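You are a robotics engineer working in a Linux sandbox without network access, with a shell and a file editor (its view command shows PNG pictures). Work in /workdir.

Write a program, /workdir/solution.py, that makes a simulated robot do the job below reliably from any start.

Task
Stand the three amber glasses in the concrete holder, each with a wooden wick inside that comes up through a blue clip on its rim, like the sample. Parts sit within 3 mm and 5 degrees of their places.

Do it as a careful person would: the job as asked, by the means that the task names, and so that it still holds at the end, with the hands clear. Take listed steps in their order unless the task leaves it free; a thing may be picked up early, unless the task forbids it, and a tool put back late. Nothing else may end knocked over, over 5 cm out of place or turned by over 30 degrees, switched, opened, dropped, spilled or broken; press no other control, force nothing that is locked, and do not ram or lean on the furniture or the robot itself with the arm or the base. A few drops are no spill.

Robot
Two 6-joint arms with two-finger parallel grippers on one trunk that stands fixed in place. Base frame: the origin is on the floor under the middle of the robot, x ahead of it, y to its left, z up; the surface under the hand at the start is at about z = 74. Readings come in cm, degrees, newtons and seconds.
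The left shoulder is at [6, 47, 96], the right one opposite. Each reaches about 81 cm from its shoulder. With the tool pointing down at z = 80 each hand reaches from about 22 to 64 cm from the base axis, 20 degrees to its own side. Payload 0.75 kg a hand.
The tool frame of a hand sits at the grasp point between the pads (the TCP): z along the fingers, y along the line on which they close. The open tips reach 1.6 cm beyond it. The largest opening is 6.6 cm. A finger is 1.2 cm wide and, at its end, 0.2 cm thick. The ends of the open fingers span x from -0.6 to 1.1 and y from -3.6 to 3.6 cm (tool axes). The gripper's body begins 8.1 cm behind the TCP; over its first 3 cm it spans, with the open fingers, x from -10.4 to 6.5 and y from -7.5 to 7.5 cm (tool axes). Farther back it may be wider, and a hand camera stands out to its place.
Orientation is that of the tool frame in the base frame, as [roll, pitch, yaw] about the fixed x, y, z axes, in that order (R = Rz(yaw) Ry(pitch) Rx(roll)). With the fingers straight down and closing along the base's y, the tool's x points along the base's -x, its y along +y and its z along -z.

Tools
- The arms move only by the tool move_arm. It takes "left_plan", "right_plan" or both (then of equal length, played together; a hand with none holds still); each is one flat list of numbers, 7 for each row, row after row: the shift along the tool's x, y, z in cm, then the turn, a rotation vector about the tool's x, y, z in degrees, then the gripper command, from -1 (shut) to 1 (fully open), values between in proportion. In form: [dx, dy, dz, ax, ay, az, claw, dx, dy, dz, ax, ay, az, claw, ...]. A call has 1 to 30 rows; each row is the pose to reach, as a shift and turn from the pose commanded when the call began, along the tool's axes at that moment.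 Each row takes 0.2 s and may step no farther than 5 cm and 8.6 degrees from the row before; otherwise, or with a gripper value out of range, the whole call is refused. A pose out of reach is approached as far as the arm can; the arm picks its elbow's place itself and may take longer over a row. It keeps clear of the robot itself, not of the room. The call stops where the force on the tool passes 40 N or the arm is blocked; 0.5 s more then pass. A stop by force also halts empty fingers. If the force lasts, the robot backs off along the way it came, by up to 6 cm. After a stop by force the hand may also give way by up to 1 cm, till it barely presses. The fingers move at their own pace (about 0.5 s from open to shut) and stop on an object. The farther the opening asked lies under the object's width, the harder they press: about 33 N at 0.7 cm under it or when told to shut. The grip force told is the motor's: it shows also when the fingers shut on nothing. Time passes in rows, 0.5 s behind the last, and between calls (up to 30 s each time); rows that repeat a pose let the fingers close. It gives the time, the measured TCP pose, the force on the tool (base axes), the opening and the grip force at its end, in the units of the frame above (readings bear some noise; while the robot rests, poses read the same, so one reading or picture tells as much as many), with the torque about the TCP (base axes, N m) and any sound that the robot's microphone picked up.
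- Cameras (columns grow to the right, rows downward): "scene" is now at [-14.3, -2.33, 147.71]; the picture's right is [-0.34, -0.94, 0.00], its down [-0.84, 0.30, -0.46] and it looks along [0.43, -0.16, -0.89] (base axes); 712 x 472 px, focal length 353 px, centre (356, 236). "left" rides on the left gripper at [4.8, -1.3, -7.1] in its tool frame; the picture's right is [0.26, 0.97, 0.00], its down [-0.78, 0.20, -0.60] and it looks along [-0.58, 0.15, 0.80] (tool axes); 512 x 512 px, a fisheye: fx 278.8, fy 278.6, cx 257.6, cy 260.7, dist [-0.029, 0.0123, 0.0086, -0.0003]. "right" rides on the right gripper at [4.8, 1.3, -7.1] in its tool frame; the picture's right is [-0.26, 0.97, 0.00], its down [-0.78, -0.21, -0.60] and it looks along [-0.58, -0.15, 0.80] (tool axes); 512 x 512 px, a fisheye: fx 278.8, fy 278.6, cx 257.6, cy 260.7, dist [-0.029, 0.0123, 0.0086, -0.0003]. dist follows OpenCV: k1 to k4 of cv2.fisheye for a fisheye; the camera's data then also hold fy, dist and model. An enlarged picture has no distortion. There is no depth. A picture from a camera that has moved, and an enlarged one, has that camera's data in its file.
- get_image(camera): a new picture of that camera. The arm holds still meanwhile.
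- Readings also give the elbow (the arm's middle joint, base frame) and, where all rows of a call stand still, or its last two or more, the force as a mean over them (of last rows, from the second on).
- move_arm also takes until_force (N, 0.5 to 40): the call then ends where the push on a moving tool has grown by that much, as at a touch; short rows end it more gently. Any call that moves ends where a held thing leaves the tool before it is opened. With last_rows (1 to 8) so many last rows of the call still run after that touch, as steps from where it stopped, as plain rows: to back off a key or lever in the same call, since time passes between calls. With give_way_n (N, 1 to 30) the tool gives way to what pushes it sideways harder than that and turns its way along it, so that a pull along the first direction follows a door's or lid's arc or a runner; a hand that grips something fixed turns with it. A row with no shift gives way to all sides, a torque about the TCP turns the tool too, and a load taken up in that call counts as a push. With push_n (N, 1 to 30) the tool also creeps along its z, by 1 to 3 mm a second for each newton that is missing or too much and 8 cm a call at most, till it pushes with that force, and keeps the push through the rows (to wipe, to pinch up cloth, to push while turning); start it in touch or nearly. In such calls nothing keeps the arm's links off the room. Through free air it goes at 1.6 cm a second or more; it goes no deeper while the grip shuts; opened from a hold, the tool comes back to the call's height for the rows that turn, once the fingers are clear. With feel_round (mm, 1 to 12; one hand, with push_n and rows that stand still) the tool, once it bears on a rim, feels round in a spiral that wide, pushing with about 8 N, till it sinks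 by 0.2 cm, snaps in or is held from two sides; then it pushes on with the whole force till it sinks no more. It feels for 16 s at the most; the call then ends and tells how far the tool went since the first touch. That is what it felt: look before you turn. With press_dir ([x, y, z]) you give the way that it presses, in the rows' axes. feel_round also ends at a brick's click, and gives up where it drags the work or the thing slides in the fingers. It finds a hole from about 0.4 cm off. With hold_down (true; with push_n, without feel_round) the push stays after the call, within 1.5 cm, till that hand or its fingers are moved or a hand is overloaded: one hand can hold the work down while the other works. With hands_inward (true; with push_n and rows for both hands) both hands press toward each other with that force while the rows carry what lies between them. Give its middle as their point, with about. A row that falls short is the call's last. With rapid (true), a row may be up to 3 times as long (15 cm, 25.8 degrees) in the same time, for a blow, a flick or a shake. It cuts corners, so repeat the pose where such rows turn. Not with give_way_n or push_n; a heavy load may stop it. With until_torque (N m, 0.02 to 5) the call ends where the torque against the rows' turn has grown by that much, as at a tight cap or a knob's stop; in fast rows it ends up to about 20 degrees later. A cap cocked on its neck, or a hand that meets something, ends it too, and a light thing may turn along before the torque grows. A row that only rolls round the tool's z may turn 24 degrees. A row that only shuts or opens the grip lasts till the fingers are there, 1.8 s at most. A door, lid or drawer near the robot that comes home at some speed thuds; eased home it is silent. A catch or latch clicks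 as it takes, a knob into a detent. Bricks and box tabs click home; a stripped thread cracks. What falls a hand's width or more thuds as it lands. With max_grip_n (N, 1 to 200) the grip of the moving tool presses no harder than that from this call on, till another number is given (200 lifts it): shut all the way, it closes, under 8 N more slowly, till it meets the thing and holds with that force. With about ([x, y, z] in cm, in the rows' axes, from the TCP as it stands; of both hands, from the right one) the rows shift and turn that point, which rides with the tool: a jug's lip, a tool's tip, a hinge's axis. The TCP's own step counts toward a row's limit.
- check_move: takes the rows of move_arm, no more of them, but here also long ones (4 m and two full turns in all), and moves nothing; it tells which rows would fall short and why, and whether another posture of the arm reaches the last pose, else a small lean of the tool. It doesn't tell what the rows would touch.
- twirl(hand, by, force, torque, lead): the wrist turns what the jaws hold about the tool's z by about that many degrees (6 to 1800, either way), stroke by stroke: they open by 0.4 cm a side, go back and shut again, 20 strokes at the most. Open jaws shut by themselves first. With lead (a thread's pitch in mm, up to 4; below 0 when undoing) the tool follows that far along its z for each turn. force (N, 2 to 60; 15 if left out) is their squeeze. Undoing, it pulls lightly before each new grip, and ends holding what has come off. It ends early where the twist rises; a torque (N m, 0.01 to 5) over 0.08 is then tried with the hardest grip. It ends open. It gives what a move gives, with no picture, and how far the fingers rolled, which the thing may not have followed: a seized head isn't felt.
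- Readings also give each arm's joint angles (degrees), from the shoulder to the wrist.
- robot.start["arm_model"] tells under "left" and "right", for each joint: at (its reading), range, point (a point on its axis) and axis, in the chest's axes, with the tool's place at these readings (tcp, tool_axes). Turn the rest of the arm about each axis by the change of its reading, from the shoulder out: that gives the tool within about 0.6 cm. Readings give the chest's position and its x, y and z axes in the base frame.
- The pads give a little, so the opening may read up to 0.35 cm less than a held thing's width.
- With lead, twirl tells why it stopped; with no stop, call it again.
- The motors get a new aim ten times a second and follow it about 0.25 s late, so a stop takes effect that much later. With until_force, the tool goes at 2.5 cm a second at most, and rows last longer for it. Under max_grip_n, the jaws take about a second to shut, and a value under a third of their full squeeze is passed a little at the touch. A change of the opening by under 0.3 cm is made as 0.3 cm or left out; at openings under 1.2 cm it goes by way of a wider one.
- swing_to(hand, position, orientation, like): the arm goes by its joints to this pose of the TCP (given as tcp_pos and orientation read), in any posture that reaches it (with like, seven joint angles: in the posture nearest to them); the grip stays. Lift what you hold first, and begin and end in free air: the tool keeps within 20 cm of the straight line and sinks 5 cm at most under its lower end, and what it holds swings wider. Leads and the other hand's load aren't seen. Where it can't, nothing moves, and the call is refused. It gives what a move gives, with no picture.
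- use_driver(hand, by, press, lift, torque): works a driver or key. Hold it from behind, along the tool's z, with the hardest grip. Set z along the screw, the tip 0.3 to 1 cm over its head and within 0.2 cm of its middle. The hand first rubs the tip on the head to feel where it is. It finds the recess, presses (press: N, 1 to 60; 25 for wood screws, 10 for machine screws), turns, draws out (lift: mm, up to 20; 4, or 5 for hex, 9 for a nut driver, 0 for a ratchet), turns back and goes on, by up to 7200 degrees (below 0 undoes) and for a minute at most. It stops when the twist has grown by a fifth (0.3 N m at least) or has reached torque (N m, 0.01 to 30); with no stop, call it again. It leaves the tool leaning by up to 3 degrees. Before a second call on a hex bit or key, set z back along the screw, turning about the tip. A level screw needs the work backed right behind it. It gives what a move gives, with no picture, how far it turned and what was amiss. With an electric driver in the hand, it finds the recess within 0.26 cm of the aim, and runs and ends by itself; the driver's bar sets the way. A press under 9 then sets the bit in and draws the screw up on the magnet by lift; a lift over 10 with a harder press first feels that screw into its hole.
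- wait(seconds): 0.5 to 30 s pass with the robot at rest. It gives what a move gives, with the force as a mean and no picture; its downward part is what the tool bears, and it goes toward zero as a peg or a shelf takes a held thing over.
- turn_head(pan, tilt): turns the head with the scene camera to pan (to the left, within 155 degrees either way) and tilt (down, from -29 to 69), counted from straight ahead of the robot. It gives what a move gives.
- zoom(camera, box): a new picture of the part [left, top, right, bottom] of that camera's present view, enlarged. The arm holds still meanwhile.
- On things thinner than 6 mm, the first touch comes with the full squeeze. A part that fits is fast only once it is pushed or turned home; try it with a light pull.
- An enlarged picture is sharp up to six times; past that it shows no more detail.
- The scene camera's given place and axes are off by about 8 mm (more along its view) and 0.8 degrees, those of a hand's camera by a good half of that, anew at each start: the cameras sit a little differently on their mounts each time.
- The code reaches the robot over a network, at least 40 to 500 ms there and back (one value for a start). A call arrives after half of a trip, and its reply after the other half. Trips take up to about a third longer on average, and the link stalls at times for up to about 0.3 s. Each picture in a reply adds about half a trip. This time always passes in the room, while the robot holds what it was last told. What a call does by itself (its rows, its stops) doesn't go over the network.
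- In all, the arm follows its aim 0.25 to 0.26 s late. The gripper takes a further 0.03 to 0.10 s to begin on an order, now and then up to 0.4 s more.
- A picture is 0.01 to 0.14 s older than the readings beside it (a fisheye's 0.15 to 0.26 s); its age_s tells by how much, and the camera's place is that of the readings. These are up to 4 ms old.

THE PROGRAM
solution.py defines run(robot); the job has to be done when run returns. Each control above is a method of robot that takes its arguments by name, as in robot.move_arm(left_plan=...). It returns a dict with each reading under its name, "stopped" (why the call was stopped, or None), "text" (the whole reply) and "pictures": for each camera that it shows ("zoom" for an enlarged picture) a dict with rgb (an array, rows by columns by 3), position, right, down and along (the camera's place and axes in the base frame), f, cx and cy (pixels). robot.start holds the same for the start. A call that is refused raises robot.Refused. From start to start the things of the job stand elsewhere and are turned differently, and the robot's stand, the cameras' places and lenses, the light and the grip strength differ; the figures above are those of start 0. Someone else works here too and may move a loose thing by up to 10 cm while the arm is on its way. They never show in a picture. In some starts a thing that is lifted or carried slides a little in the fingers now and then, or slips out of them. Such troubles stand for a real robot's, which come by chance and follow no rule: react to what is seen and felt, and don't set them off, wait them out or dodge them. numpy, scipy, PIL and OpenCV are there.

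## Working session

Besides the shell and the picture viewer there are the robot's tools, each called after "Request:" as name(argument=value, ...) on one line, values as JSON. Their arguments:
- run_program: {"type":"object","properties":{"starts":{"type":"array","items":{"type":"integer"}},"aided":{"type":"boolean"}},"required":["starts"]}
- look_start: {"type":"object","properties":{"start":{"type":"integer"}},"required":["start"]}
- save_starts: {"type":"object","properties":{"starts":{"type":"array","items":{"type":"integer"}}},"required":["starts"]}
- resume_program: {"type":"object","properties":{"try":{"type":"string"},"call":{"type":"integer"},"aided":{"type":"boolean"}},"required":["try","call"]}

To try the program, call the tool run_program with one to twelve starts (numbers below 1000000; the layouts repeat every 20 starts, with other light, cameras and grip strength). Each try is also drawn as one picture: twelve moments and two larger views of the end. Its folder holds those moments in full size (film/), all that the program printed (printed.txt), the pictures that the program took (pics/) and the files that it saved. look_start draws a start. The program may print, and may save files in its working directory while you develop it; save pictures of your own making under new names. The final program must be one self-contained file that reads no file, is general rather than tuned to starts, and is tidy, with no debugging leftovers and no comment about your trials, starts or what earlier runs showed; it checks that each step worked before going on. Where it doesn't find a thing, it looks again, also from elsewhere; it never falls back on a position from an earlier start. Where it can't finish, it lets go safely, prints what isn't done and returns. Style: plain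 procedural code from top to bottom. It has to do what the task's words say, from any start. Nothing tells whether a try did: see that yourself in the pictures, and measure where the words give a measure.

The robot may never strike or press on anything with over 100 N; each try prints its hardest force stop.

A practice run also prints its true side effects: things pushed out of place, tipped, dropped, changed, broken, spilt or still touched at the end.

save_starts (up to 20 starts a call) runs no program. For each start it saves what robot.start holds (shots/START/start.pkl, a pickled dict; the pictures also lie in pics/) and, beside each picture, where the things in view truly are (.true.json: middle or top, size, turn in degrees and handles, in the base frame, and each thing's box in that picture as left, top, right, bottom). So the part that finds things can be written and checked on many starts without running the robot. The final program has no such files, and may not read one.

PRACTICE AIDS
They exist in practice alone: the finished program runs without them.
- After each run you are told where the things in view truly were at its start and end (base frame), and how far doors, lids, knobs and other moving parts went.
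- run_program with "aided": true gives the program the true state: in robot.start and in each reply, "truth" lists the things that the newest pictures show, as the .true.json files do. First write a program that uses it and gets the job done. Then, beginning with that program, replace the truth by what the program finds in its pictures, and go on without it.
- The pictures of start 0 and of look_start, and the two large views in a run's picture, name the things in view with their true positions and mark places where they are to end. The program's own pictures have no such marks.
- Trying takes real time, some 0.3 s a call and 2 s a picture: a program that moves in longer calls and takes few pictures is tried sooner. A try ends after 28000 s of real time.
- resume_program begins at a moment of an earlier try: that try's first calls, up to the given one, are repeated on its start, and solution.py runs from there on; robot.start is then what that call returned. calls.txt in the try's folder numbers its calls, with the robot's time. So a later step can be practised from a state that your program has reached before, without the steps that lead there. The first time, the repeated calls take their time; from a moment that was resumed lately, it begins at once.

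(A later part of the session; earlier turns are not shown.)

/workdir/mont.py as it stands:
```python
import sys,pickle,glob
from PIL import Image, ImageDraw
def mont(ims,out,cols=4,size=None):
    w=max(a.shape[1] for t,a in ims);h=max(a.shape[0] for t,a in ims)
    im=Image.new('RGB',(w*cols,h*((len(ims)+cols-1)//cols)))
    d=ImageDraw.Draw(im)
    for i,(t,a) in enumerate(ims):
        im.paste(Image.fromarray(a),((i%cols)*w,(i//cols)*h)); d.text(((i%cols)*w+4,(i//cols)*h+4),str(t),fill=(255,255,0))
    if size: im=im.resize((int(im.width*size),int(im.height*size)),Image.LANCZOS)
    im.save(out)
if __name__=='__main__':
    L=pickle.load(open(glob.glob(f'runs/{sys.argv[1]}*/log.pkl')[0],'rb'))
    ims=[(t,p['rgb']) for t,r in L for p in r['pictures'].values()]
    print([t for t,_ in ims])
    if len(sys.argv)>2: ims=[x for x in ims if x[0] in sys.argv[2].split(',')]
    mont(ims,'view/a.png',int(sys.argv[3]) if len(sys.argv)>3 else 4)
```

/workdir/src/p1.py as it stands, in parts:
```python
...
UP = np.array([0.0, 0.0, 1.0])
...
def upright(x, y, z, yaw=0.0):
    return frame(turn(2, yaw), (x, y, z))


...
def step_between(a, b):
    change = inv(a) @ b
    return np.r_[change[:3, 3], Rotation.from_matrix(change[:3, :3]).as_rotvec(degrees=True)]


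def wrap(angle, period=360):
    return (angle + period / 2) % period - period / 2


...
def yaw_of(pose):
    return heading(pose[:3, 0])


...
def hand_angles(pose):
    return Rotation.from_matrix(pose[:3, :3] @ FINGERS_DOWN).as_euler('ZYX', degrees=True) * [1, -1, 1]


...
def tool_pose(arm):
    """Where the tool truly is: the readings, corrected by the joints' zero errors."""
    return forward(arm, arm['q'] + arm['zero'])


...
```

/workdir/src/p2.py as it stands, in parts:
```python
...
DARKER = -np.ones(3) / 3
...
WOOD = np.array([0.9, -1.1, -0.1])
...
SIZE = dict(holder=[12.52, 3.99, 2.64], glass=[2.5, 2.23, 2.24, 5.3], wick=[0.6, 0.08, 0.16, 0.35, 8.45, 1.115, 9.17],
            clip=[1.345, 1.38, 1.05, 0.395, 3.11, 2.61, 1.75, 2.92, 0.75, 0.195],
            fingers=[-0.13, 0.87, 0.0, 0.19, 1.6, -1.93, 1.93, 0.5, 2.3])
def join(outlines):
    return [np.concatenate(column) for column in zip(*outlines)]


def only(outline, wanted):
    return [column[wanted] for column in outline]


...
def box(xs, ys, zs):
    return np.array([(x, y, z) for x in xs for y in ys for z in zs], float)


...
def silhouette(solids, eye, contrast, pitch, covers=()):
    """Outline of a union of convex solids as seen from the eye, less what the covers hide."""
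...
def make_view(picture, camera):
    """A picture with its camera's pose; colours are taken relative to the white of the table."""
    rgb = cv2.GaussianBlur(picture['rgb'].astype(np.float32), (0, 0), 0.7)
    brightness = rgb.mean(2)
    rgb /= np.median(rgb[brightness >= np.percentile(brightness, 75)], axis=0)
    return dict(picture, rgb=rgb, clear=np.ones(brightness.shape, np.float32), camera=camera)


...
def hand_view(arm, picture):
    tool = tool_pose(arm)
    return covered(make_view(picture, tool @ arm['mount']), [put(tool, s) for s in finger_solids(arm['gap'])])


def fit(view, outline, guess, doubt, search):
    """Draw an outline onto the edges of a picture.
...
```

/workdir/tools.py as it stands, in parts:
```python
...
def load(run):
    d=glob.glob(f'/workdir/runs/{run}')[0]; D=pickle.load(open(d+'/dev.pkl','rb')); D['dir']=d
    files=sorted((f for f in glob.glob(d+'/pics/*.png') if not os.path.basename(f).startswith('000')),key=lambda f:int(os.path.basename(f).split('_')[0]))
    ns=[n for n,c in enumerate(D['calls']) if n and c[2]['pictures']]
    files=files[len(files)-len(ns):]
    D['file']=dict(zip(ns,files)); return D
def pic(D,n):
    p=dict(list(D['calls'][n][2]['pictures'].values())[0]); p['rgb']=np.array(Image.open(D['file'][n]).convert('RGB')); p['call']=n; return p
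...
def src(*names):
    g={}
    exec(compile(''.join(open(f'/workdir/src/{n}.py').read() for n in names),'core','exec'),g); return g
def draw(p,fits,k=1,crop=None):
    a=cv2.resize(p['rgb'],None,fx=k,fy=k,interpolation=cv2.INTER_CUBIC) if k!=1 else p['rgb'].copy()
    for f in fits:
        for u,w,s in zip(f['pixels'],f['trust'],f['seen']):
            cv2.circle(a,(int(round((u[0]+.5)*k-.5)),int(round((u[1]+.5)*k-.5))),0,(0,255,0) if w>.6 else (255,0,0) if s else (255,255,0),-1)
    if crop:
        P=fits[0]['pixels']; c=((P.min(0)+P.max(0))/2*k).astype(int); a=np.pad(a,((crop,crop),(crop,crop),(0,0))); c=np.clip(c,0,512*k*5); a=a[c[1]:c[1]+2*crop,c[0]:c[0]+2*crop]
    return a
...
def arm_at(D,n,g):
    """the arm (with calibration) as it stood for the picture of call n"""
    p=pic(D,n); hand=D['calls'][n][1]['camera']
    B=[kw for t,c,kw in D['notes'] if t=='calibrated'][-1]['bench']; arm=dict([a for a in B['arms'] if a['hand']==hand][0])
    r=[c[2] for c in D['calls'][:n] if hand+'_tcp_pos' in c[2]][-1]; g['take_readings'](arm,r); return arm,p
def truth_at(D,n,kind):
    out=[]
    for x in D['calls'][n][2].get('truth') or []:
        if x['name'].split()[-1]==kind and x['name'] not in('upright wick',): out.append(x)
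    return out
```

```bash
cd /workdir && cat tools.py t_seat.py t_reg.py; ls runs | tail -20; nproc; free -g
```

```text
import pickle,glob,numpy as np,os,json
from PIL import Image
from mont import mont
np.set_printoptions(precision=2,suppress=True,linewidth=170)
def load(run):
    d=glob.glob(f'/workdir/runs/{run}')[0]; D=pickle.load(open(d+'/dev.pkl','rb')); D['dir']=d
    files=sorted((f for f in glob.glob(d+'/pics/*.png') if not os.path.basename(f).startswith('000')),key=lambda f:int(os.path.basename(f).split('_')[0]))
    ns=[n for n,c in enumerate(D['calls']) if n and c[2]['pictures']]
    files=files[len(files)-len(ns):]
    D['file']=dict(zip(ns,files)); return D
def pic(D,n):
    p=dict(list(D['calls'][n][2]['pictures'].values())[0]); p['rgb']=np.array(Image.open(D['file'][n]).convert('RGB')); p['call']=n; return p
def layout(k):
    seen={}
    for c in ('scene','left','right'):
        for x in json.load(open(f'/workdir/shots/{k%20}/pics/000_{c}.true.json'))['things']: seen[(x['name'],tuple(x['centre']))]=x
    out=list(seen.values())
    if k%20==5: out.append(dict(name='grey concrete holder',centre=[45.5,8,75.1],yaw=-90))
    if k%20==13: out.append(dict(name='glued sample',centre=[51.3,37.1,79.5],yaw=-97))
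    return out
import cv2
def src(*names):
    g={}
    exec(compile(''.join(open(f'/workdir/src/{n}.py').read() for n in names),'core','exec'),g); return g
def draw(p,fits,k=1,crop=None):
    a=cv2.resize(p['rgb'],None,fx=k,fy=k,interpolation=cv2.INTER_CUBIC) if k!=1 else p['rgb'].copy()
    for f in fits:
        for u,w,s in zip(f['pixels'],f['trust'],f['seen']):
            cv2.circle(a,(int(round((u[0]+.5)*k-.5)),int(round((u[1]+.5)*k-.5))),0,(0,255,0) if w>.6 else (255,0,0) if s else (255,255,0),-1)
    if crop:
        P=fits[0]['pixels']; c=((P.min(0)+P.max(0))/2*k).astype(int); a=np.pad(a,((crop,crop),(crop,crop),(0,0))); c=np.clip(c,0,512*k*5); a=a[c[1]:c[1]+2*crop,c[0]:c[0]+2*crop]
    return a
def scene(D,n0=None):
    ns=[n for n,c in enumerate(D['calls']) if c[0]=='zoom' and c[1]['camera']=='scene' and (n0 is None or n>=n0)]
    ns=[n for i,n in enumerate(ns) if n-ns[0]==i]
    ps=[pic(D,n) for n in ns]; return dict(ps[0],rgb=np.concatenate([p['rgb'] for p in ps],1))
def cam(p):
    from scipy.spatial.transform import Rotation
    T=np.eye(4); T[:3,:3]=Rotation.from_matrix(np.stack([p['right'],p['down'],p['along']],1)).as_matrix(); T[:3,3]=p['position']; return T
def refit(g,kind,items,free,doubt,search=.25,rounds=3,outline=None):
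    """joint refit of SIZE[kind][free] over items=[[view,pose]]"""
    from scipy.spatial import cKDTree
    outline=outline or g['OUTLINE'].get(kind) or g['finger_outline']; S=g['SIZE'][kind]; inv=np.linalg.inv
    for r in range(rounds):
        A=np.zeros((len(free),)*2); b=np.zeros(len(free)); rs=[]
        for it in items:
            v=it[0]; pose,q=g['fit'](v,outline,it[1],doubt,search); f=v['fit']; eye=g['put'](inv(pose),v['camera'][:3,3])
            base=g['project'](v,g['put'](pose,outline(eye)[0])); J=[]
            _,near=cKDTree(base).query(f['pixels'])
            for i in free:
                S[i]+=.005; P=g['project'](v,g['put'](pose,outline(eye)[0])); S[i]-=.005
                if len(P)==len(base) and np.abs(P-base).max()<.4: d=(P-base)[near]
                else: d=P[cKDTree(P).query(base[near])[1]]-base[near]
                J.append(np.clip((d*f['normal']).sum(1)/.005,-60,60))
            J=np.stack(J,1); w=f['trust']*(f['trust']>.5)/(1+(f['miss']/.7)**2); K=f['slopes']
            M=inv(K.T*w@K+np.diag(.25/np.array(doubt)**2)); JK=J.T*w@K
            A+=J.T*w@J-JK@M@JK.T; b+=J.T*w@f['miss']-JK@M@(K.T*w@f['miss']); rs.append(np.sqrt((w*f['miss']**2).sum()/w.sum()))
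        d=np.linalg.solve(A+np.eye(len(free))*50,b)
        for i,x in zip(free,d): S[i]+=x
        print(kind,np.round(S,3).tolist(),'rms',round(np.mean(rs),3))
def arm_at(D,n,g):
    """the arm (with calibration) as it stood for the picture of call n"""
    p=pic(D,n); hand=D['calls'][n][1]['camera']
    B=[kw for t,c,kw in D['notes'] if t=='calibrated'][-1]['bench']; arm=dict([a for a in B['arms'] if a['hand']==hand][0])
    r=[c[2] for c in D['calls'][:n] if hand+'_tcp_pos' in c[2]][-1]; g['take_readings'](arm,r); return arm,p
def truth_at(D,n,kind):
    out=[]
    for x in D['calls'][n][2].get('truth') or []:
        if x['name'].split()[-1]==kind and x['name'] not in('upright wick',): out.append(x)
    return out
from tools import *
import sys
g=src('p1','p2','p3'); globals().update(g)
D=load(sys.argv[1]); ims=[]; tags=sys.argv[2].split(',')
for t,n,kw in D['notes']:
    if t not in tags: continue
    n=kw.get('call') or kw.get('view'); arm,p=arm_at(D,n,g); v=hand_view(arm,p); fits=[]
    def show(out,pose):
        pts=out(put(inv(pose),v['camera'][:3,3]))[0]; u=project(v,put(pose,pts)); fits.append(dict(pixels=u,trust=np.ones(len(u)),seen=np.ones(len(u),bool)))
    if t=='seat':
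        out=holder_outline if kw['kind']=='glass' else glass_outline
        fit(v,out,kw['pose'],(.001,)*6,.05); fits.append(v['fit']); print(n,t,round(kw['quality'],2),step_between(kw['guess'],kw['pose']))
    if t=='hold':
        fit(v,dict(OUTLINE,wick=held_wick_outline)[kw['kind']],kw['pose'],(.001,)*6,.05); fits.append(v['fit']); print(n,t,round(kw['quality'],2),step_between(kw['guess'],kw['pose']))
    if t in('entry','down'): print(n,t,(tool_pose(arm)-kw['goal'])[:3,3],[(x['centre'],x['tilt']) for x in truth_at(D,n,kw['arm']['load']['kind']) if norm(x['centre'][:2]-kw['goal'][:2,3])<3])
    ims.append((f'{n} {t}',draw(p,fits)[:400]))
mont(ims[:int(sys.argv[3]) if len(sys.argv)>3 else 6],'view/a.png',3)
from tools import *
import sys
g=src('p1','p2','p3'); globals().update(g)
I=dict(glass=[],wick=[],clip=[]); HW=[]
for run in sys.argv[1:]:
  for d in sorted(glob.glob('runs/'+run)):
    D=load(os.path.basename(d))
    for t,n,kw in D['notes']:
        if t=='hold' and kw['kind']=='glass':
            arm,p=arm_at(D,n,g); v=make_view(p,tool_pose(arm)@arm['mount'])
            R=[fit(v,glass_outline,nudge(kw['guess'],np.array(s)),(0.4, 0.08, 0.4, 1, 6, 0.1),.4) for s in([0]*6,[0,0,-.5,0,0,0],[.3,0,0,0,4,0])]
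            print(n,'hold',*[f"{q:.2f} {step_between(kw['guess'],G)[[0,2,4]]}" for G,q in R],'lean',round(lean_of(R[0][0]),1)); I['glass'].append([v,R[0][0]])
        if t=='relocate' and kw['thing']['kind']=='wick':
            arm,p=arm_at(D,n,g); v=hand_view(arm,p); G,q=refine(v,'wick',kw['thing']['pose']); x=min(truth_at(D,n,'wick'),key=lambda x:norm(x['centre'][:2]-G[:2,3]),default=None)
            if x: print(n,'wick',round(q,2),G[:3,3]-[*x['centre'][:2],x['foot_top_z'][1]],round(wrap(yaw_of(G)-x['yaw'],180))); I['wick'].append([v,G])
        if t=='check' and kw['wick'] and not kw['clip']:
            arm,p=arm_at(D,n,g); v=hand_view(arm,p); rim,q0=fit(v,glass_outline,kw['rim'],(0.4, 0.4, 0.3, 4, 4, 0.1), 0.5)
            G,q=fit(v,wick_outline,upright(*rim[:3,3]+4.05*UP,yaw_of(kw['wick']['pose'])),(0.5, 0.5, 0.05, 0.5, 0.5, 4), 0.5)
            x,y=[min(truth_at(D,n,k),key=lambda x:norm(x['centre'][:2]-G[:2,3]),default=None) for k in('wick','glass')]
            if x and y: print(n,'check',round(q0,2),round(q,2),(G-rim)[:3,3],np.subtract(x['centre'],y['centre']),'az',hand_angles(tool_pose(arm))[:2].round()); I['wick'].append([v,G])
refit(g,'glass',I['glass'],[1,2,3],(1,1,1,2,2,1),rounds=2)
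refit(g,'wick',I['wick'],[1,2,3,4,5],(1,1,.1,.5,.5,5),rounds=3,search=.15)
009_start39
010_start24
010_start32
010_start40
010_start53
010_start59
011_start32
012_start32
013_start32
014_start0
015_start0
015_start11
016_start1
016_start12
016_start13
016_start2
016_start3
016_start4
016_start5
016_start6
2
               total        used        free      shared  buff/cache   available
Mem:               3           0           3           0           0           3
Swap:              0           0           0
```

```bash
cd /workdir && python3 - <<'E'
from tools import *
for r in ['016_start1','016_start3','016_start5']:
    D=load(r); print(r); print('\n'.join(D['said'])[:2600])
E
```

```text
016_start1
29 calibrated 9 12 [45.46 12.7 ]
33 survey 3 3 3 sample 1
36 glass [31. 17.] L 10 0
56  check [0.87] [-0.12  0.12 -0.09] 1.2
59 glass [33. 38.] L 0 1
79  check [0.89] [-0.14 -0.01 -0.02] 0.5
82 glass [42. 36.] L 0 2
93 TROUBLE
94 hold lost glass 0.09 0.0
98 survey 1 3 3 sample 1
101 glass [42. 38.] L 5 2
121  check [0.9] [ 0.03  0.08 -0.03] 0.7
124 wick [46. -5.] L 30 0
148  check [0.72 0.61] [-1.02  0.91  4.05] 0.5
151 clip [33. -1.] L 10 0
167 stuck clip
179 stuck clip
198  check [0.91 0.22 0.79] [ 0.18 -0.    1.41] 0.5
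203 wick [47. -9.] R 10 None
231 wick [30.  5.] L 0 1
258  check [0.95 0.83] [-0.15  0.05  4.05] 0.2
262 clip [ 33. -18.] R 5 None
287 clip [31.  4.] L 0 1
309  check [0.96 0.88 0.73] [-0.12 -0.    1.41] 0.3
314 wick [ 47. -13.] R 10 None
345 wick [30.  5.] L 0 2
370  check [0.95 0.82] [ 0.03 -0.04  4.05] 0.1
374 clip [ 47. -26.] R 0 None
398 clip [31. -6.] L 10 2
421  check [0.89 0.65 0.91] [-0.02 -0.08  1.41] 0.3
016_start3
29 calibrated 10 19 [50.21 13.46]
33 survey 3 3 3 sample 1
36 glass [42. 35.] L 15 0
56  check [0.82] [-0.27 -0.02  0.01] 1.2
59 glass [52. 39.] L 5 1
82  check [0.86] [-0.18 -0.09 -0.  ] 0.4
85 glass [34. 36.] L 0 2
105  check [0.91] [-0.07  0.02 -0.06] 0.8
108 wick [45. -8.] L 35 0
132  check [0.71 0.73] [-0.72  0.57  4.05] 0.5
135 clip [35.  6.] L 20 0
155 stuck clip
161 stuck clip
167 stuck clip
191  check [0.2  0.48 0.69] [-0.01  0.95  0.54] 5.2
195 wick [ 45. -12.] R 15 None
220 wick [41. -0.] L 15 1
244  check [0.73 0.65] [0.12 0.05 4.05] 0.1
247 clip [34. -2.] L 5 1
270  check [0.92 0.82 0.77] [0.15 0.1  1.36] 0.4
274 wick [ 45. -16.] R 0 None
299 wick [35. -8.] L 25 2
324  check [0.75 0.79] [0.11 0.08 4.05] 0.1
328 clip [ 38. -23.] R 10 None
352 clip [41. -0.] L 10 2
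375  check [0.92 0.93 0.92] [-0.01  0.1   1.49] 0.6
016_start5
28 calibrated 10 17 [45.37  7.98]
32 survey 3 3 3 sample 1
35 glass [29. 27.] L 20 0
56  check [0.9] [-0.08  0.    0.03] 1.2
59 glass [30. 37.] L 5 1
80  check [0.88] [-0.07  0.11  0.03] 1.3
83 glass [41. 25.] L 0 2
106  check [0.9] [-0.11  0.05  0.  ] 0.8
110 wick [ 47. -15.] R 20 0
143  check [0.94 0.76] [ 0.02 -0.15  4.05] 0.2
146 clip [ 36. -17.] R 20 0
175  check [0.9  0.96 0.96] [0.06 0.19 1.45] 0.2
178 wick [ 48. -11.] R 35 1
205  check [0.92 0.75] [ 0.11 -0.09  4.05] 0.1
210 clip [30. 19.] L 5 1
235  check [0.9  0.86 0.8 ] [ 0.12 -0.01  1.42] 0.5
239 wick [ 46. -19.] R 0 None
264 wick [30. -6.] L 15 2
301  check [0.73 0.52] [-1.36  0.73  4.05] 0.7
304 clip [37.  1.] L 5 2
322 stuck clip
331 stuck clip
343 stuck clip
359  check [0.95 0.36 0.82] [ 0.18 -0.02  1.39] 0.5
```

```bash
cd /workdir && cat > t_w.py <<'E'
from tools import *
import sys
g=src('p1','p2','p3'); globals().update(g)
D=load(sys.argv[1]); a,b=int(sys.argv[2]),int(sys.argv[3]); kind=sys.argv[4]
ims=[]
for n in range(a,b+1):
    name,kw,r=D['calls'][n]
    if name=='get_image':
        ims.append((str(n),pic(D,n)['rgb'][40:400,76:436]))
        tags=[t for t,m,k in D['notes'] if (k.get('call') or k.get('view'))==n]
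        print(n,'pic',tags,[(x['centre'],x['tilt'],x['yaw']) for x in truth_at(D,n,kind)][:3])
    elif name=='move_arm':
        h='left' if 'left_plan' in kw else 'right'
        print(n,h[0],len(kw[h+'_plan'])//7,r[h+'_tcp_pos'],r[h+'_orientation'],r[h+'_finger_gap'],r[h+'_ft_force'],r['stopped'] or '', r.get('sound') or '')
mont(ims[-8:],'view/a.png',4)
E
python3 t_w.py 016_start1 124 149 wick
```

```text
124 pic ['relocate'] [([46.6, -4.3, 79.4], 0, -78.0), ([46.9, -8.5, 79.4], 0, -98.0), ([47.2, -12.6, 79.4], 0, -71.0)]
125 l 2 [43.1, 2.6, 92.96] [179.4, 15.6, 131.3] 2.77 [-0.1, 0.2, 1.4]  
126 l 16 [46.44, -4.3, 87.33] [-179.5, 29.9, 113.3] 2.77 [1.5, -2.3, 3.0]  
127 pic ['relocate'] [([46.6, -4.3, 79.4], 0, -78.0), ([46.9, -8.5, 79.4], 0, -98.0), ([47.2, -12.6, 79.4], 0, -71.0)]
128 l 10 [46.49, -4.37, 85.93] [-179.6, 29.4, 113.2] 2.77 [0.5, 0.4, 4.4]  
129 l 7 [46.51, -4.39, 84.98] [-179.6, 29.5, 113.2] 2.77 [2.1, -2.4, 3.0]  
130 l 7 [46.39, -4.42, 84.16] [-179.6, 29.7, 112.9] 2.77 [2.3, -2.8, 3.7]  
131 l 5 [46.32, -4.37, 83.94] [-179.4, 29.6, 113.1] 0.04 [2.2, -1.5, 2.9]  
132 l 10 [46.27, -4.37, 85.47] [-179.1, 29.0, 113.2] 0.04 [-1.2, 0.0, -6.1]  
133 pic ['hold'] [([46.4, -4.2, 81.0], 1, -69.0), ([46.8, -8.4, 79.4], 0, -97.0), ([47.2, -12.6, 79.4], 0, -70.0)]
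134 l 19 [45.22, 4.72, 91.7] [-179.4, 31.4, 132.3] 0.04 [8.7, -9.8, -0.7]  
135 pic ['hold', 'seat'] [([45.5, 4.9, 87.1], 1, -50.0), ([46.8, -8.4, 79.4], 0, -97.0), ([47.2, -12.6, 79.4], 0, -70.0)]
136 l 6 [45.21, 4.75, 91.38] [-179.0, 31.5, 132.6] 0.04 [-0.1, -1.2, 3.7]  
137 l 7 [45.25, 4.75, 90.38] [-179.2, 30.9, 132.3] 0.04 [-1.4, 0.9, 2.4]  
138 pic ['entry'] [([45.5, 4.9, 85.8], 0, -50.0), ([46.8, -8.4, 79.4], 0, -97.0), ([47.2, -12.6, 79.4], 0, -70.0)]
139 l 11 [45.12, 4.6, 88.82] [-179.3, 31.0, 132.1] 0.04 [2.2, -1.4, 3.9]  
140 l 13 [45.11, 4.65, 86.31] [-179.3, 30.7, 132.2] 0.04 [-0.4, -1.3, 3.5]  
141 l 6 [45.14, 4.63, 86.13] [-179.0, 31.3, 132.3] 0.04 [2.3, -3.7, 2.7]  
142 l 7 [45.23, 4.68, 85.44] [-179.1, 31.3, 132.5] 0.04 [1.4, -1.5, 2.9]  
143 l 7 [45.3, 4.64, 85.05] [-179.1, 31.4, 132.6] 0.04 [-0.2, 0.5, 5.5]  
144 pic ['down'] [([45.6, 4.8, 80.5], 1, -49.0), ([46.8, -8.4, 79.4], 0, -97.0), ([47.2, -12.6, 79.4], 0, -70.0)]
145 l 2 [45.31, 4.65, 85.06] [-179.2, 31.4, 132.4] 2.24 [1.0, -0.2, 0.7]  
146 l 16 [45.32, 4.64, 90.43] [-179.0, 31.3, 132.7] 2.24 [0.5, -1.4, -6.1]  
147 l 2 [45.39, 4.65, 90.6] [-179.2, 31.2, 132.8] 6.61 [-2.5, 1.3, -4.1]  
148 pic ['check'] [([45.7, 4.8, 80.4], 0, -49.0), ([46.8, -8.4, 79.4], 0, -97.0), ([47.2, -12.6, 79.4], 0, -70.0)]
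149 l 2 [45.42, 4.62, 90.71] [-179.2, 31.4, 132.8] 6.61 [-1.7, 1.1, -4.6]  
```

View /workdir/view/a.png

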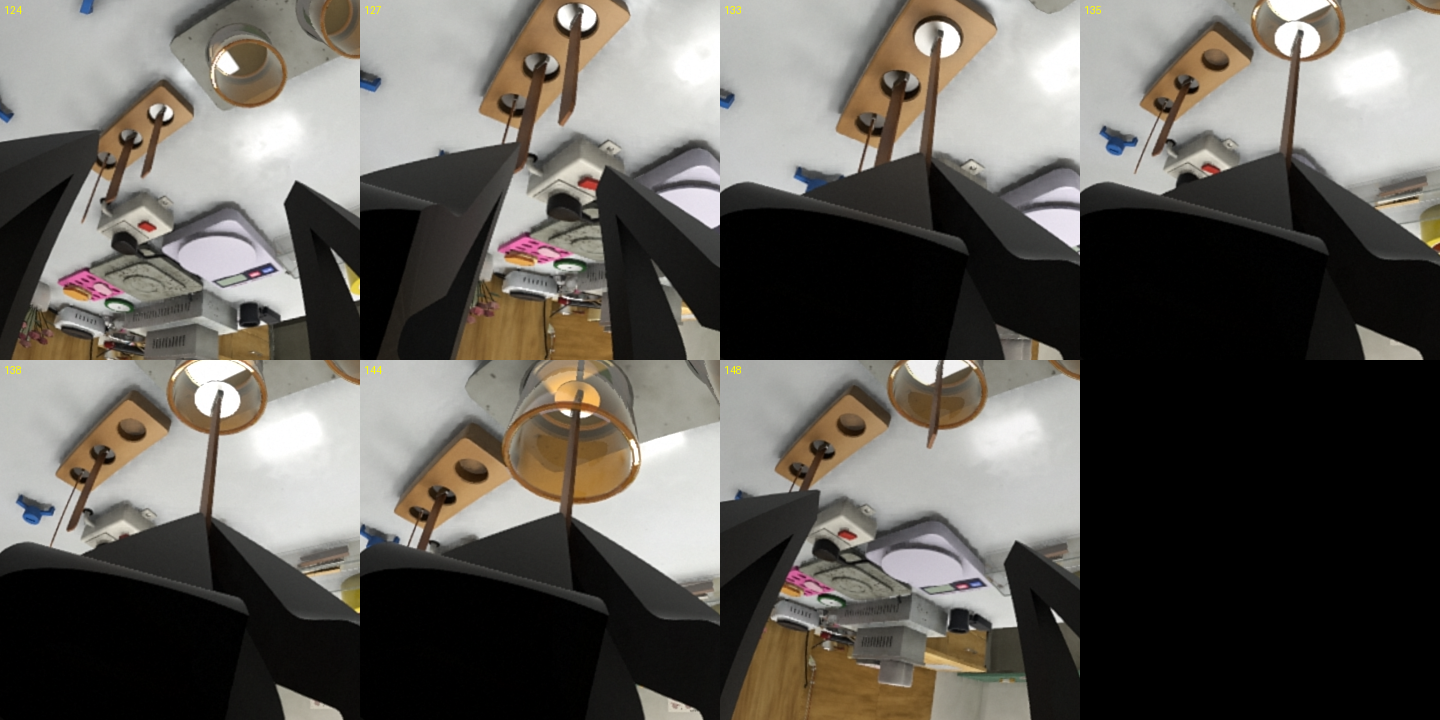

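```bash
cd /workdir && cat > t_c.py <<'E'
from tools import *
import sys
g=src('p1','p2','p3'); globals().update(g)
ims=[]
for run,n in [('016_start1',148),('016_start3',132),('016_start5',301),('016_start3',244)]:
    D=load(run); kw=[k for t,m,k in D['notes'] if t=='check' and k['call']==n][0]
    arm,p=arm_at(D,n,g); v=hand_view(arm,p)
    rim,q0=fit(v,glass_outline,kw['glass']['pose'],(0.4, 0.4, 0.3, 4, 4, 0.1), 0.5); f0=v['fit']
    G,q=fit(v,wick_outline,upright(*rim[:3,3]+4.05*UP,yaw_of(kw['wick']['pose'])),(0.5, 0.5, 0.05, 0.5, 0.5, 4), 0.5)
    x,y=[min(truth_at(D,n,k),key=lambda x:norm(x['centre'][:2]-G[:2,3]),default=None) for k in('wick','glass')]
    print(run,q0,q,rim[:3,3],G[:3,3],x and x['centre'],y and y['centre'],hand_angles(tool_pose(arm)))
    ims.append((run,draw(p,[f0,v['fit']],2)[:400,300:740]))
mont(ims,'view/a.png',4)
E
python3 t_c.py
```

```text
016_start1 0.7209233738912456 0.6088291358108222 [45.4   4.55 80.89] [44.39  5.46 84.93] [45.7, 4.8, 80.4] [45.5, 4.9, 78.1] [-50.12  31.04  -0.06]
016_start3 0.7074950377333354 0.7256436493967638 [50.08  5.2  80.96] [49.36  5.77 85.01] [50.4, 4.9, 80.4] [50.4, 4.9, 78.1] [-40.31  34.76   0.09]
016_start5 0.7317177470092779 0.5217869380703136 [45.37 16.21 80.73] [44.01 16.93 84.78] [45.5, 16.2, 80.4] [45.4, 16.2, 78.1] [-40.15  15.67  -0.21]
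016_start3 0.7273824865491612 0.6542066205266892 [50.04 13.39 80.92] [50.16 13.44 84.97] [50.5, 13.1, 80.4] [50.4, 13.0, 78.1] [-40.66  14.3   -0.11]
```

View /workdir/view/a.png

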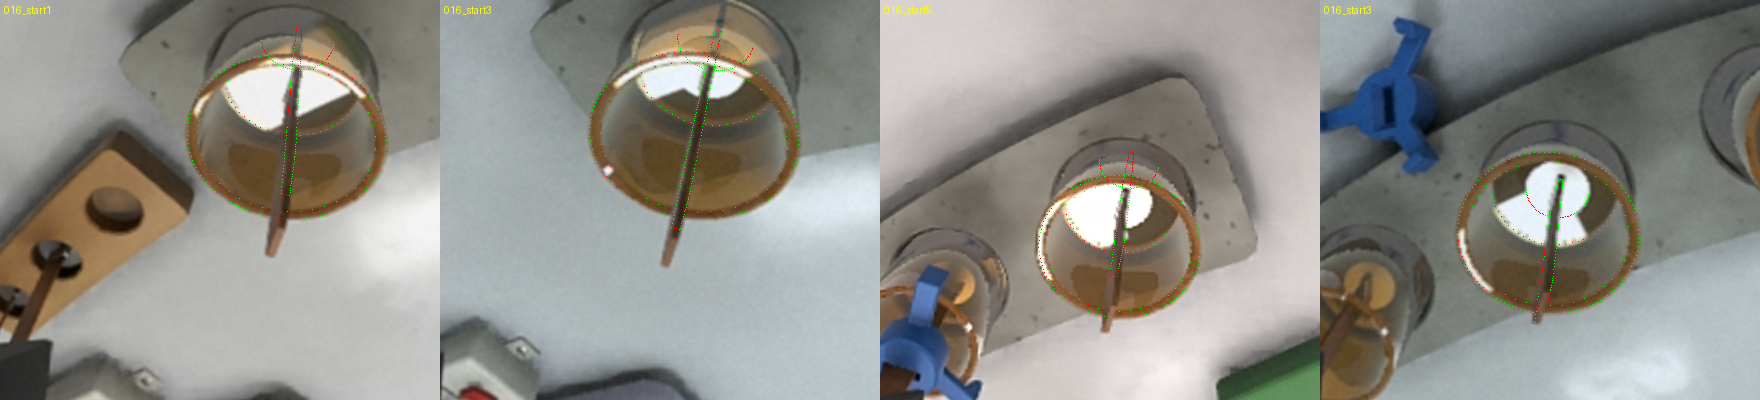

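```bash
cd /workdir && python3 t_w.py 016_start2 112 121 glass | cut -c1-210; python3 - <<'E'
from tools import *
D=load('016_start2'); print('\n'.join(D['said']))
print(D['calls'][119][2]['text'][:600]); print([ (n,c[2]['time']) for n,c in enumerate(D['calls']) if 116<=n<=120 and 'time' in c[2]])
D=load('016_start1'); print(D['calls'][92][2]['text'][:300]); print([ (n,c[0],c[2].get('time'),c[2].get('left_tcp_pos'),c[2].get('stopped')) for n,c in enumerate(D['calls']) if 89<=n<=94])
D=load('016_start6'); print('\n'.join(D['said'][:12]))
E
```

```text
112 l 11 [52.46, 19.54, 80.72] [176.9, 2.9, 154.8] 6.55 [-4.9, 2.7, 2.8]  
113 l 7 [52.63, 19.5, 80.07] [177.0, 3.6, 154.7] 6.55 [0.5, -0.2, 3.3]  
114 l 7 [52.64, 19.53, 79.05] [176.9, 3.4, 154.6] 6.55 [-1.2, -0.1, 3.1]  
115 l 5 [52.64, 19.51, 79.0] [176.9, 3.5, 154.7] 4.9 [-3.6, 1.8, 3.2]  
116 l 10 [52.72, 19.56, 80.81] [176.7, 3.1, 154.8] 4.9 [-2.0, -0.1, -6.1]  
117 pic ['hold'] [([52.4, 20.5, 78.7], 0, -91.0), ([50.5, -2.0, 78.1], 0, -74.0), ([50.4, 6.3, 78.1], 0, 100.0)]
118 l 27 [50.6, 16.98, 82.76] [176.5, 3.1, 149.8] 0.0 [8.4, -5.1, 1.1] stopped in row 9 (left hand): the held thing left the tool; the commanded pose is now the measured one 
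120 pic ['hold'] [([50.9, 19.7, 76.9], 0, -111.0), ([50.5, -2.0, 78.1], 0, -74.0), ([50.4, 6.3, 78.1], 0, 100.0)]
121 l 2 [50.6, 17.0, 82.78] [176.5, 3.1, 149.8] 2.02 [-4.0, 3.9, -1.7]  
28 calibrated 10 19 [50.27 -1.63]
32 survey 3 3 3 sample 1
35 glass [36. 11.] R 25 1
55  check [0.81] [0.04 0.13 0.01] 1.0
59 glass [34. 28.] L 0 None
82 glass [35.  2.] L 15 2
105  check [0.88] [-0.12  0.12 -0.06] 1.3
108 glass [52. 21.] L 0 None
119 TROUBLE
120 hold lost glass 0.08 0.0
124 survey 1 3 3 sample 1
127 glass [50. 20.] L 0 None
157 glass [35.  3.] R 10 0
160 TROUBLE
164 survey 1 3 3 sample 1
167 glass [40. 11.] R 30 0
176 hold lost glass 0.48 4.93
176 TROUBLE
177 hold lost glass 0.47 4.93
182 survey 1 3 3 sample 1
185 glass [40. 11.] R 30 0
194 hold lost glass 0.48 4.93
194 TROUBLE
195 hold lost glass 0.47 4.93
200 survey 1 3 3 sample 1
time: 253.7
left_tcp_pos: [50.51, 17.04, 82.74]
left_orientation: [176.5, 2.8, 149.8]
left_ft_force: [-8.0, 5.6, -1.6]
left_moment: [-0.13, -0.09, 0.01]
left_finger_gap: 0.0
left_grip_force: 18.5
left_joint angles: [35.3, 43.3, 0.0, 68.4, -4.1, 65.9, 6.8]
left_elbow: [26.3, 32.6, 113.8]
right_tcp_pos: [33.69, -42.46, 103.09]
right_orientation: [-179.8, -0.6, 179.9]
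right_ft_force: [0.5, -0.1, 0.4]
right_moment: [0.01, -0.01, -0.02]
right_finger_gap: 6.59
right_grip_force: 0.0
right_joint angles: [9.3, -14.1, 0.0, 110.8, -0.1, 83.9, 9.4]
right_elbow: [4.51, -47.19, 126.48]
chest position: [-0.0
[(116, 249.6), (118, 252.9), (119, 253.7)]
time: 238.7
left_tcp_pos: [42.45, 35.94, 82.87]
left_orientation: [178.9, 0.4, -159.9]
left_ft_force: [0.9, 0.3, -1.3]
left_moment: [0.05, -0.1, 0.05]
left_finger_gap: 0.0
left_grip_force: 3.1
left_joint angles: [17.5, 19.1, 0.0, 111.5, -1.5, 49.7, 38.5]
left_elbow: [20.8, 42.41, 122.38]
right_tcp_p
[(89, 'move_arm', 231.5, [42.04, 36.32, 78.99], None), (90, 'move_arm', 234.5, [42.3, 36.35, 81.01], None), (91, 'get_image', None, None, None), (92, 'move_arm', 238.7, [42.45, 35.94, 82.87], 'stopped in row 8 (left hand): the held thing left the tool; the commanded pose is now the measured one'), (93, 'swing_to', 239.9, [42.41, 35.95, 82.87], None), (94, 'get_image', None, None, None)]
28 calibrated 10 55 [50.95 -2.74]
32 survey 3 3 3 sample 1
35 glass [36. 11.] R 25 1
58  check [0.82] [ 0.03 -0.    0.04] 1.4
62 glass [53. 16.] L 5 None
65 TROUBLE
68 survey 2 3 3 sample 1
71 glass [53. 22.] L 0 None
99 glass [36.  7.] R 20 0
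119  check [0.9] [-0.03  0.02 -0.01] 1.3
123 glass [45. 21.] L 20 2
143  check [0.61] [-0.08  0.02 -0.22] 1.7
```

```bash
cd /workdir && python3 - <<'E'
from tools import *
g=src('p1','p2','p3'); globals().update(g)
ims=[]
for run in ['014_start0','015_start0','015_start11']+['016_start%d'%i for i in (1,2,3,4,5,6,12,13)]:
    D=load(run); out=[]
    for t,n,kw in D['notes']:
        if t=='hold':
            out.append(f"{kw['kind'][0]}{kw['quality']:.2f}")
            if kw['kind']=='glass' and .2<kw['quality']<.62:
                arm,p=arm_at(D,n,g); v=make_view(p,tool_pose(arm)@arm['mount']); fit(v,glass_outline,kw['pose'],(.001,)*6,.05)
                ims.append((f"{run} {n} {kw['quality']:.2f}",draw(p,[v['fit']])[:400,40:470]))
    print(run,' '.join(out))
mont(ims[:4],'view/a.png',4)
E
```

```text
014_start0 g0.80 g0.76 g0.83 g0.70 g0.84 g0.80
015_start0 g0.77 g0.75 g0.86 g0.79 g0.84 g0.70 w0.94 w0.92 c0.95 c0.95 w0.89 w0.94 c0.93 c0.85 w0.75 w0.92 c0.94 c0.94
015_start11 g0.64 g0.59 g0.76 g0.64 g0.86 g0.79 w0.94 w0.96 c0.93 c0.93 w0.94 w0.89 w0.92 w0.97 c0.94 c0.95 w0.94 w0.89 w0.94 w0.96 c0.94 c0.92
016_start1 g0.79 g0.83 g0.85 g0.88 g0.85 g0.09 g0.76 g0.88 w0.95 w0.94 c0.96 c0.97 c0.97 c0.97 w0.97 w0.92 w0.86 w0.94 c0.98 c0.94 c0.90 c0.92 w0.83 w0.91 w0.87 w0.97 c0.97 c0.95 c0.97 c0.91
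016_start2 g0.71 g0.77 g0.78 g0.83 g0.86 g0.84 g0.87 g0.08 g0.88 g0.84 g0.48 g0.47 g0.48 g0.47
016_start3 g0.80 g0.87 g0.86 g0.87 g0.90 g0.87 w0.93 w0.94 c0.94 c0.92 c0.93 c0.94 c0.93 w0.97 w0.95 w0.85 w0.90 c0.98 c0.97 w0.96 w0.89 w0.92 w0.97 c0.94 c0.94 c0.93 c0.93
016_start4 g0.78 g0.85 g0.82 g0.84 g0.85 g0.86 g0.88 g0.84 g0.82 g0.89 w0.97 w0.95 c0.92 c0.91 w0.98 w0.91 c0.92 c0.88 w0.97 w0.94 c0.91 c0.91 c0.92 c0.89
016_start5 g0.81 g0.83 g0.87 g0.89 g0.87 g0.90 w0.97 w0.95 c0.94 c0.95 w0.98 w0.94 c0.96 c0.96 w0.97 w0.85 w0.91 w0.93 c0.90 c0.91 c0.90 c0.95 c0.94
016_start6 g0.73 g0.73 g0.87 g0.84 g0.79 g0.82 g0.65 g0.81 w0.93 w0.96 c0.95 c0.95 w0.79 w0.86 c0.93 c0.93 w0.95 w0.92 c0.95 c0.94 c0.89 c0.86
016_start12 g0.74 g0.77 g0.75 g0.87 g0.86 g0.87 w0.95 w0.93 w0.97 w0.96 c0.89 c0.92 c0.93 w0.95 w0.90 w0.95 w0.90 c0.92 c0.91 c0.92 c0.93 w0.96 w0.94 w0.93 w0.96 c0.93 c0.91 c0.91 c0.92
016_start13 g0.66 g0.74 g0.55 g0.62 g0.74 g0.84 w0.95 w0.97 c0.95 c0.93 w0.97 w0.93 w0.91 w0.97 c0.95 c0.92 c0.92 c0.93 c0.90 c0.88 c0.92 c0.91 c0.91 c0.85 c0.92 c0.94 c0.90 c0.89 c0.86 c0.90 c0.90 c0.91 w0.91 w0.89 w0.85 w0.96 c0.94 c0.93 c0.87 c0.91
```

View /workdir/view/a.png

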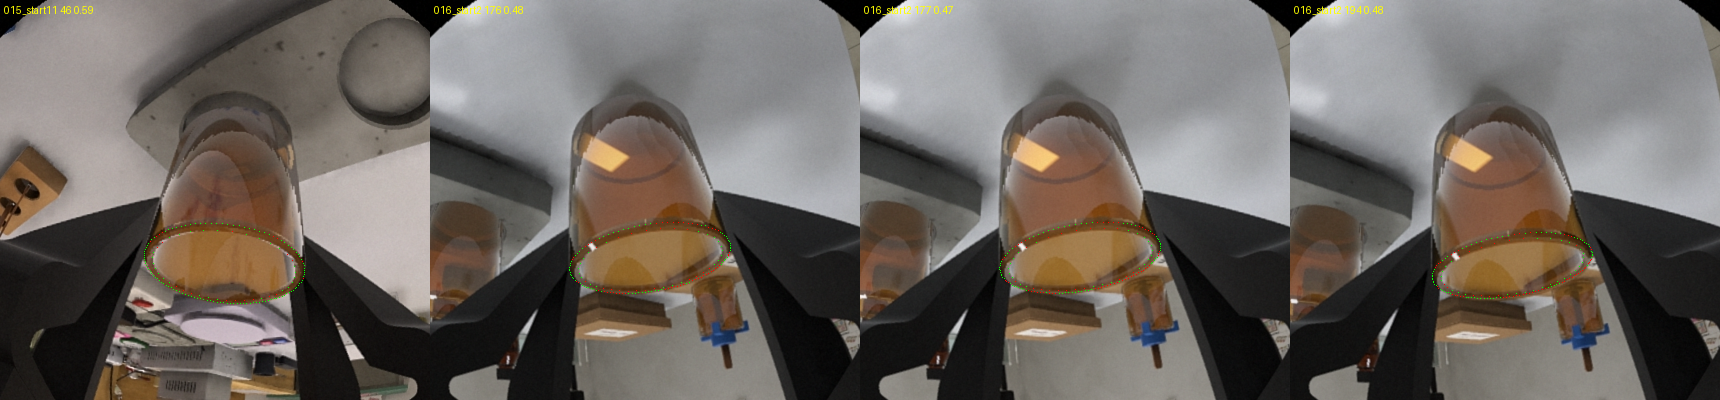

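```bash
cd /workdir && cat > t_c.py <<'E'
from tools import *
import sys
g=src('p1','p2','p3'); globals().update(g)
def strip_outline(eye,k=8):
    w, t, cut, drop, length, disc, depth = SIZE['wick']
    strip = np.r_[box((-w, w), (-t, t), (-length, -drop)), box((cut - w, w - cut), (-t, t), (0,))]
    o=silhouette([strip], eye, (WOOD + DARKER / 3) / 0.08, 0.06)
    tip=o[0][:,2]>-.02
    return join([o]+[only(o,tip)]*k)
RUNS=['015_start0','015_start11']+['016_start%d'%i for i in (1,3,4,5,6,12,13)]
E=[]
for run in RUNS:
  D=load(run)
  for t,n,kw in D['notes']:
    if t!='check' or not kw['wick'] or kw['clip']: continue
    arm,p=arm_at(D,n,g); v=hand_view(arm,p)
    rim,q0=fit(v,glass_outline,kw['glass']['pose'],(0.4, 0.4, 0.3, 4, 4, 0.1), 0.5)
    guess=upright(*rim[:3,3]+4.05*UP,yaw_of(kw['wick']['pose']))
    x,y=[min(truth_at(D,n,k),key=lambda x:norm(x['centre'][:2]-guess[:2,3]),default=None) for k in('wick','glass')]
    if not(x and y): print(run,n,'no truth'); continue
    tr=guess[:3,:3].T@np.r_[np.subtract(x['centre'],y['centre'])[:2],0]
    out=[]
    for o,s in((wick_outline,.2),(strip_outline,.5),(strip_outline,.25)):
        G,q=fit(v,o,guess,(0.3, 0.3, 0.03, 0.3, 0.3, 4), s); e=step_between(guess,G)[:2]-tr[:2]; out.append(f'{q:.2f} {e}'); E.append(e)
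    print(run[3:],n,'tilt',round(hand_angles(tool_pose(arm))[1]),'true',tr[:2],*out,'yaw',round(wrap(yaw_of(G)-x['yaw'],180)),round(wrap(yaw_of(guess)-x['yaw'],180)))
E=np.reshape(E,(-1,3,2)); print(E.mean(0),E.std(0))
E
python3 t_c.py
```

```text
_start0 131 tilt 5 true [0.08 0.07] 0.84 [-0.06 -0.07] 0.74 [ 0.01 -0.06] 0.76 [ 0.01 -0.06] yaw -5 -1
_start0 183 tilt 21 true [0.22 0.03] 0.85 [-0.06 -0.05] 0.88 [-0.01 -0.02] 0.88 [-0.01 -0.02] yaw -3 -1
_start0 237 tilt 36 true [0.22 0.02] 0.78 [ 0.06 -0.05] 0.85 [ 0.17 -0.04] 0.85 [ 0.17 -0.04] yaw -3 -2
_start11 132 tilt 26 true [ 0.28 -0.02] 0.75 [-0.07 -0.12] 0.78 [-0.33 -0.03] 0.77 [-0.33 -0.02] yaw -10 -2
_start11 219 tilt 25 true [-1.49 -0.53] 0.41 [1.7  0.35] 0.32 [0.84 0.32] 0.33 [0.84 0.31] yaw 5 4
_start11 314 tilt 20 true [0. 0.] 0.72 [-0.01  0.07] 0.88 [ 0.   -0.03] 0.88 [ 0.   -0.03] yaw 0 2
_start1 148 tilt 31 true [0.21 0.09] 0.60 [0.03 0.07] 0.85 [ 0.07 -0.02] 0.85 [ 0.07 -0.02] yaw 0 0
_start1 258 tilt 0 true [-0.08 -0.06] 0.83 [-0.06  0.01] 0.89 [-0.07  0.02] 0.89 [-0.07  0.01] yaw 0 0
_start1 370 tilt 0 true [ 0.05 -0.09] 0.82 [0.01 0.06] 0.70 [-0.18 -0.05] 0.70 [-0.18 -0.05] yaw -4 1
_start3 132 tilt 35 true [0. 0.] 0.80 [0.11 0.05] 0.88 [0.12 0.03] 0.87 [0.12 0.03] yaw 4 2
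_start3 244 tilt 14 true [0.01 0.14] 0.66 [ 0.04 -0.03] 0.61 [ 0.06 -0.04] 0.62 [ 0.06 -0.04] yaw 2 2
_start3 324 tilt 24 true [0.09 0.05] 0.79 [-0.03  0.07] 0.87 [-0.01  0.05] 0.87 [-0.01  0.05] yaw 3 1
_start4 194 tilt 10 true [0. 0.] 0.78 [-0.1  -0.03] 0.74 [-0.07  0.03] 0.74 [-0.05  0.04] yaw -2 0
_start4 247 tilt 26 true [0.09 0.21] 0.77 [ 0.06 -0.11] 0.84 [-0.29 -0.05] 0.84 [-0.27 -0.05] yaw -5 0
_start4 305 tilt 36 true [ 0.13 -0.15] 0.79 [ 0.02 -0.06] 0.82 [0.06 0.  ] 0.82 [0.06 0.  ] yaw -5 0
_start5 143 tilt 21 true [-0.14  0.01] 0.76 [ 0.04 -0.12] 0.75 [ 0.11 -0.03] 0.74 [ 0.11 -0.03] yaw 0 0
_start5 205 tilt 35 true [0. 0.] 0.75 [ 0.   -0.14] 0.81 [ 0.08 -0.05] 0.81 [ 0.08 -0.05] yaw -1 -1
_start5 301 tilt 16 true [0.08 0.06] 0.70 [ 0.09 -0.11] 0.72 [ 0.1 -0.1] 0.72 [ 0.1 -0.1] yaw 1 1
_start6 171 tilt 10 true [-0.01  0.14] 0.73 [ 0.02 -0.11] 0.58 [-0.07 -0.11] 0.58 [-0.07 -0.11] yaw -16 -1
_start6 225 tilt 26 true [ 0.22 -0.01] 0.74 [ 0.09 -0.07] 0.79 [-0.34 -0.03] 0.82 [-0.34 -0.03] yaw -13 -15
_start6 281 tilt 36 true [ 0.28 -0.02] 0.74 [ 0.02 -0.15] 0.77 [ 0.05 -0.08] 0.77 [ 0.05 -0.08] yaw -6 -2
_start12 172 tilt 31 true [ 0.06 -0.08] 0.81 [-0.03  0.06] 0.89 [-0.    0.05] 0.89 [-0.    0.05] yaw 2 1
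_start12 269 tilt 20 true [0.01 0.14] 0.67 [-0.07  0.02] 0.77 [0.12 0.02] 0.76 [0.12 0.02] yaw 1 0
_start12 386 tilt 14 true [0. 0.] 0.81 [0.05 0.11] 0.68 [0.08 0.08] 0.69 [0.08 0.08] yaw 2 0
_start13 151 tilt 27 true [0.14 0.01] 0.74 [ 0.06 -0.11] 0.84 [0.14 0.  ] 0.85 [0.14 0.  ] yaw -1 -1
_start13 229 tilt 30 true [0.22 0.05] 0.72 [0.11 0.04] 0.79 [0.07 0.01] 0.82 [-0.34 -0.01] yaw 7 2
_start13 492 tilt 22 true [0.52 0.16] 0.76 [ 0.05 -0.06] 0.81 [-0.4  -0.07] 0.79 [-0.41 -0.07] yaw 6 1
[[ 0.08 -0.02]
 [ 0.01 -0.01]
 [-0.   -0.01]] [[0.32 0.11]
 [0.22 0.08]
 [0.23 0.08]]
```

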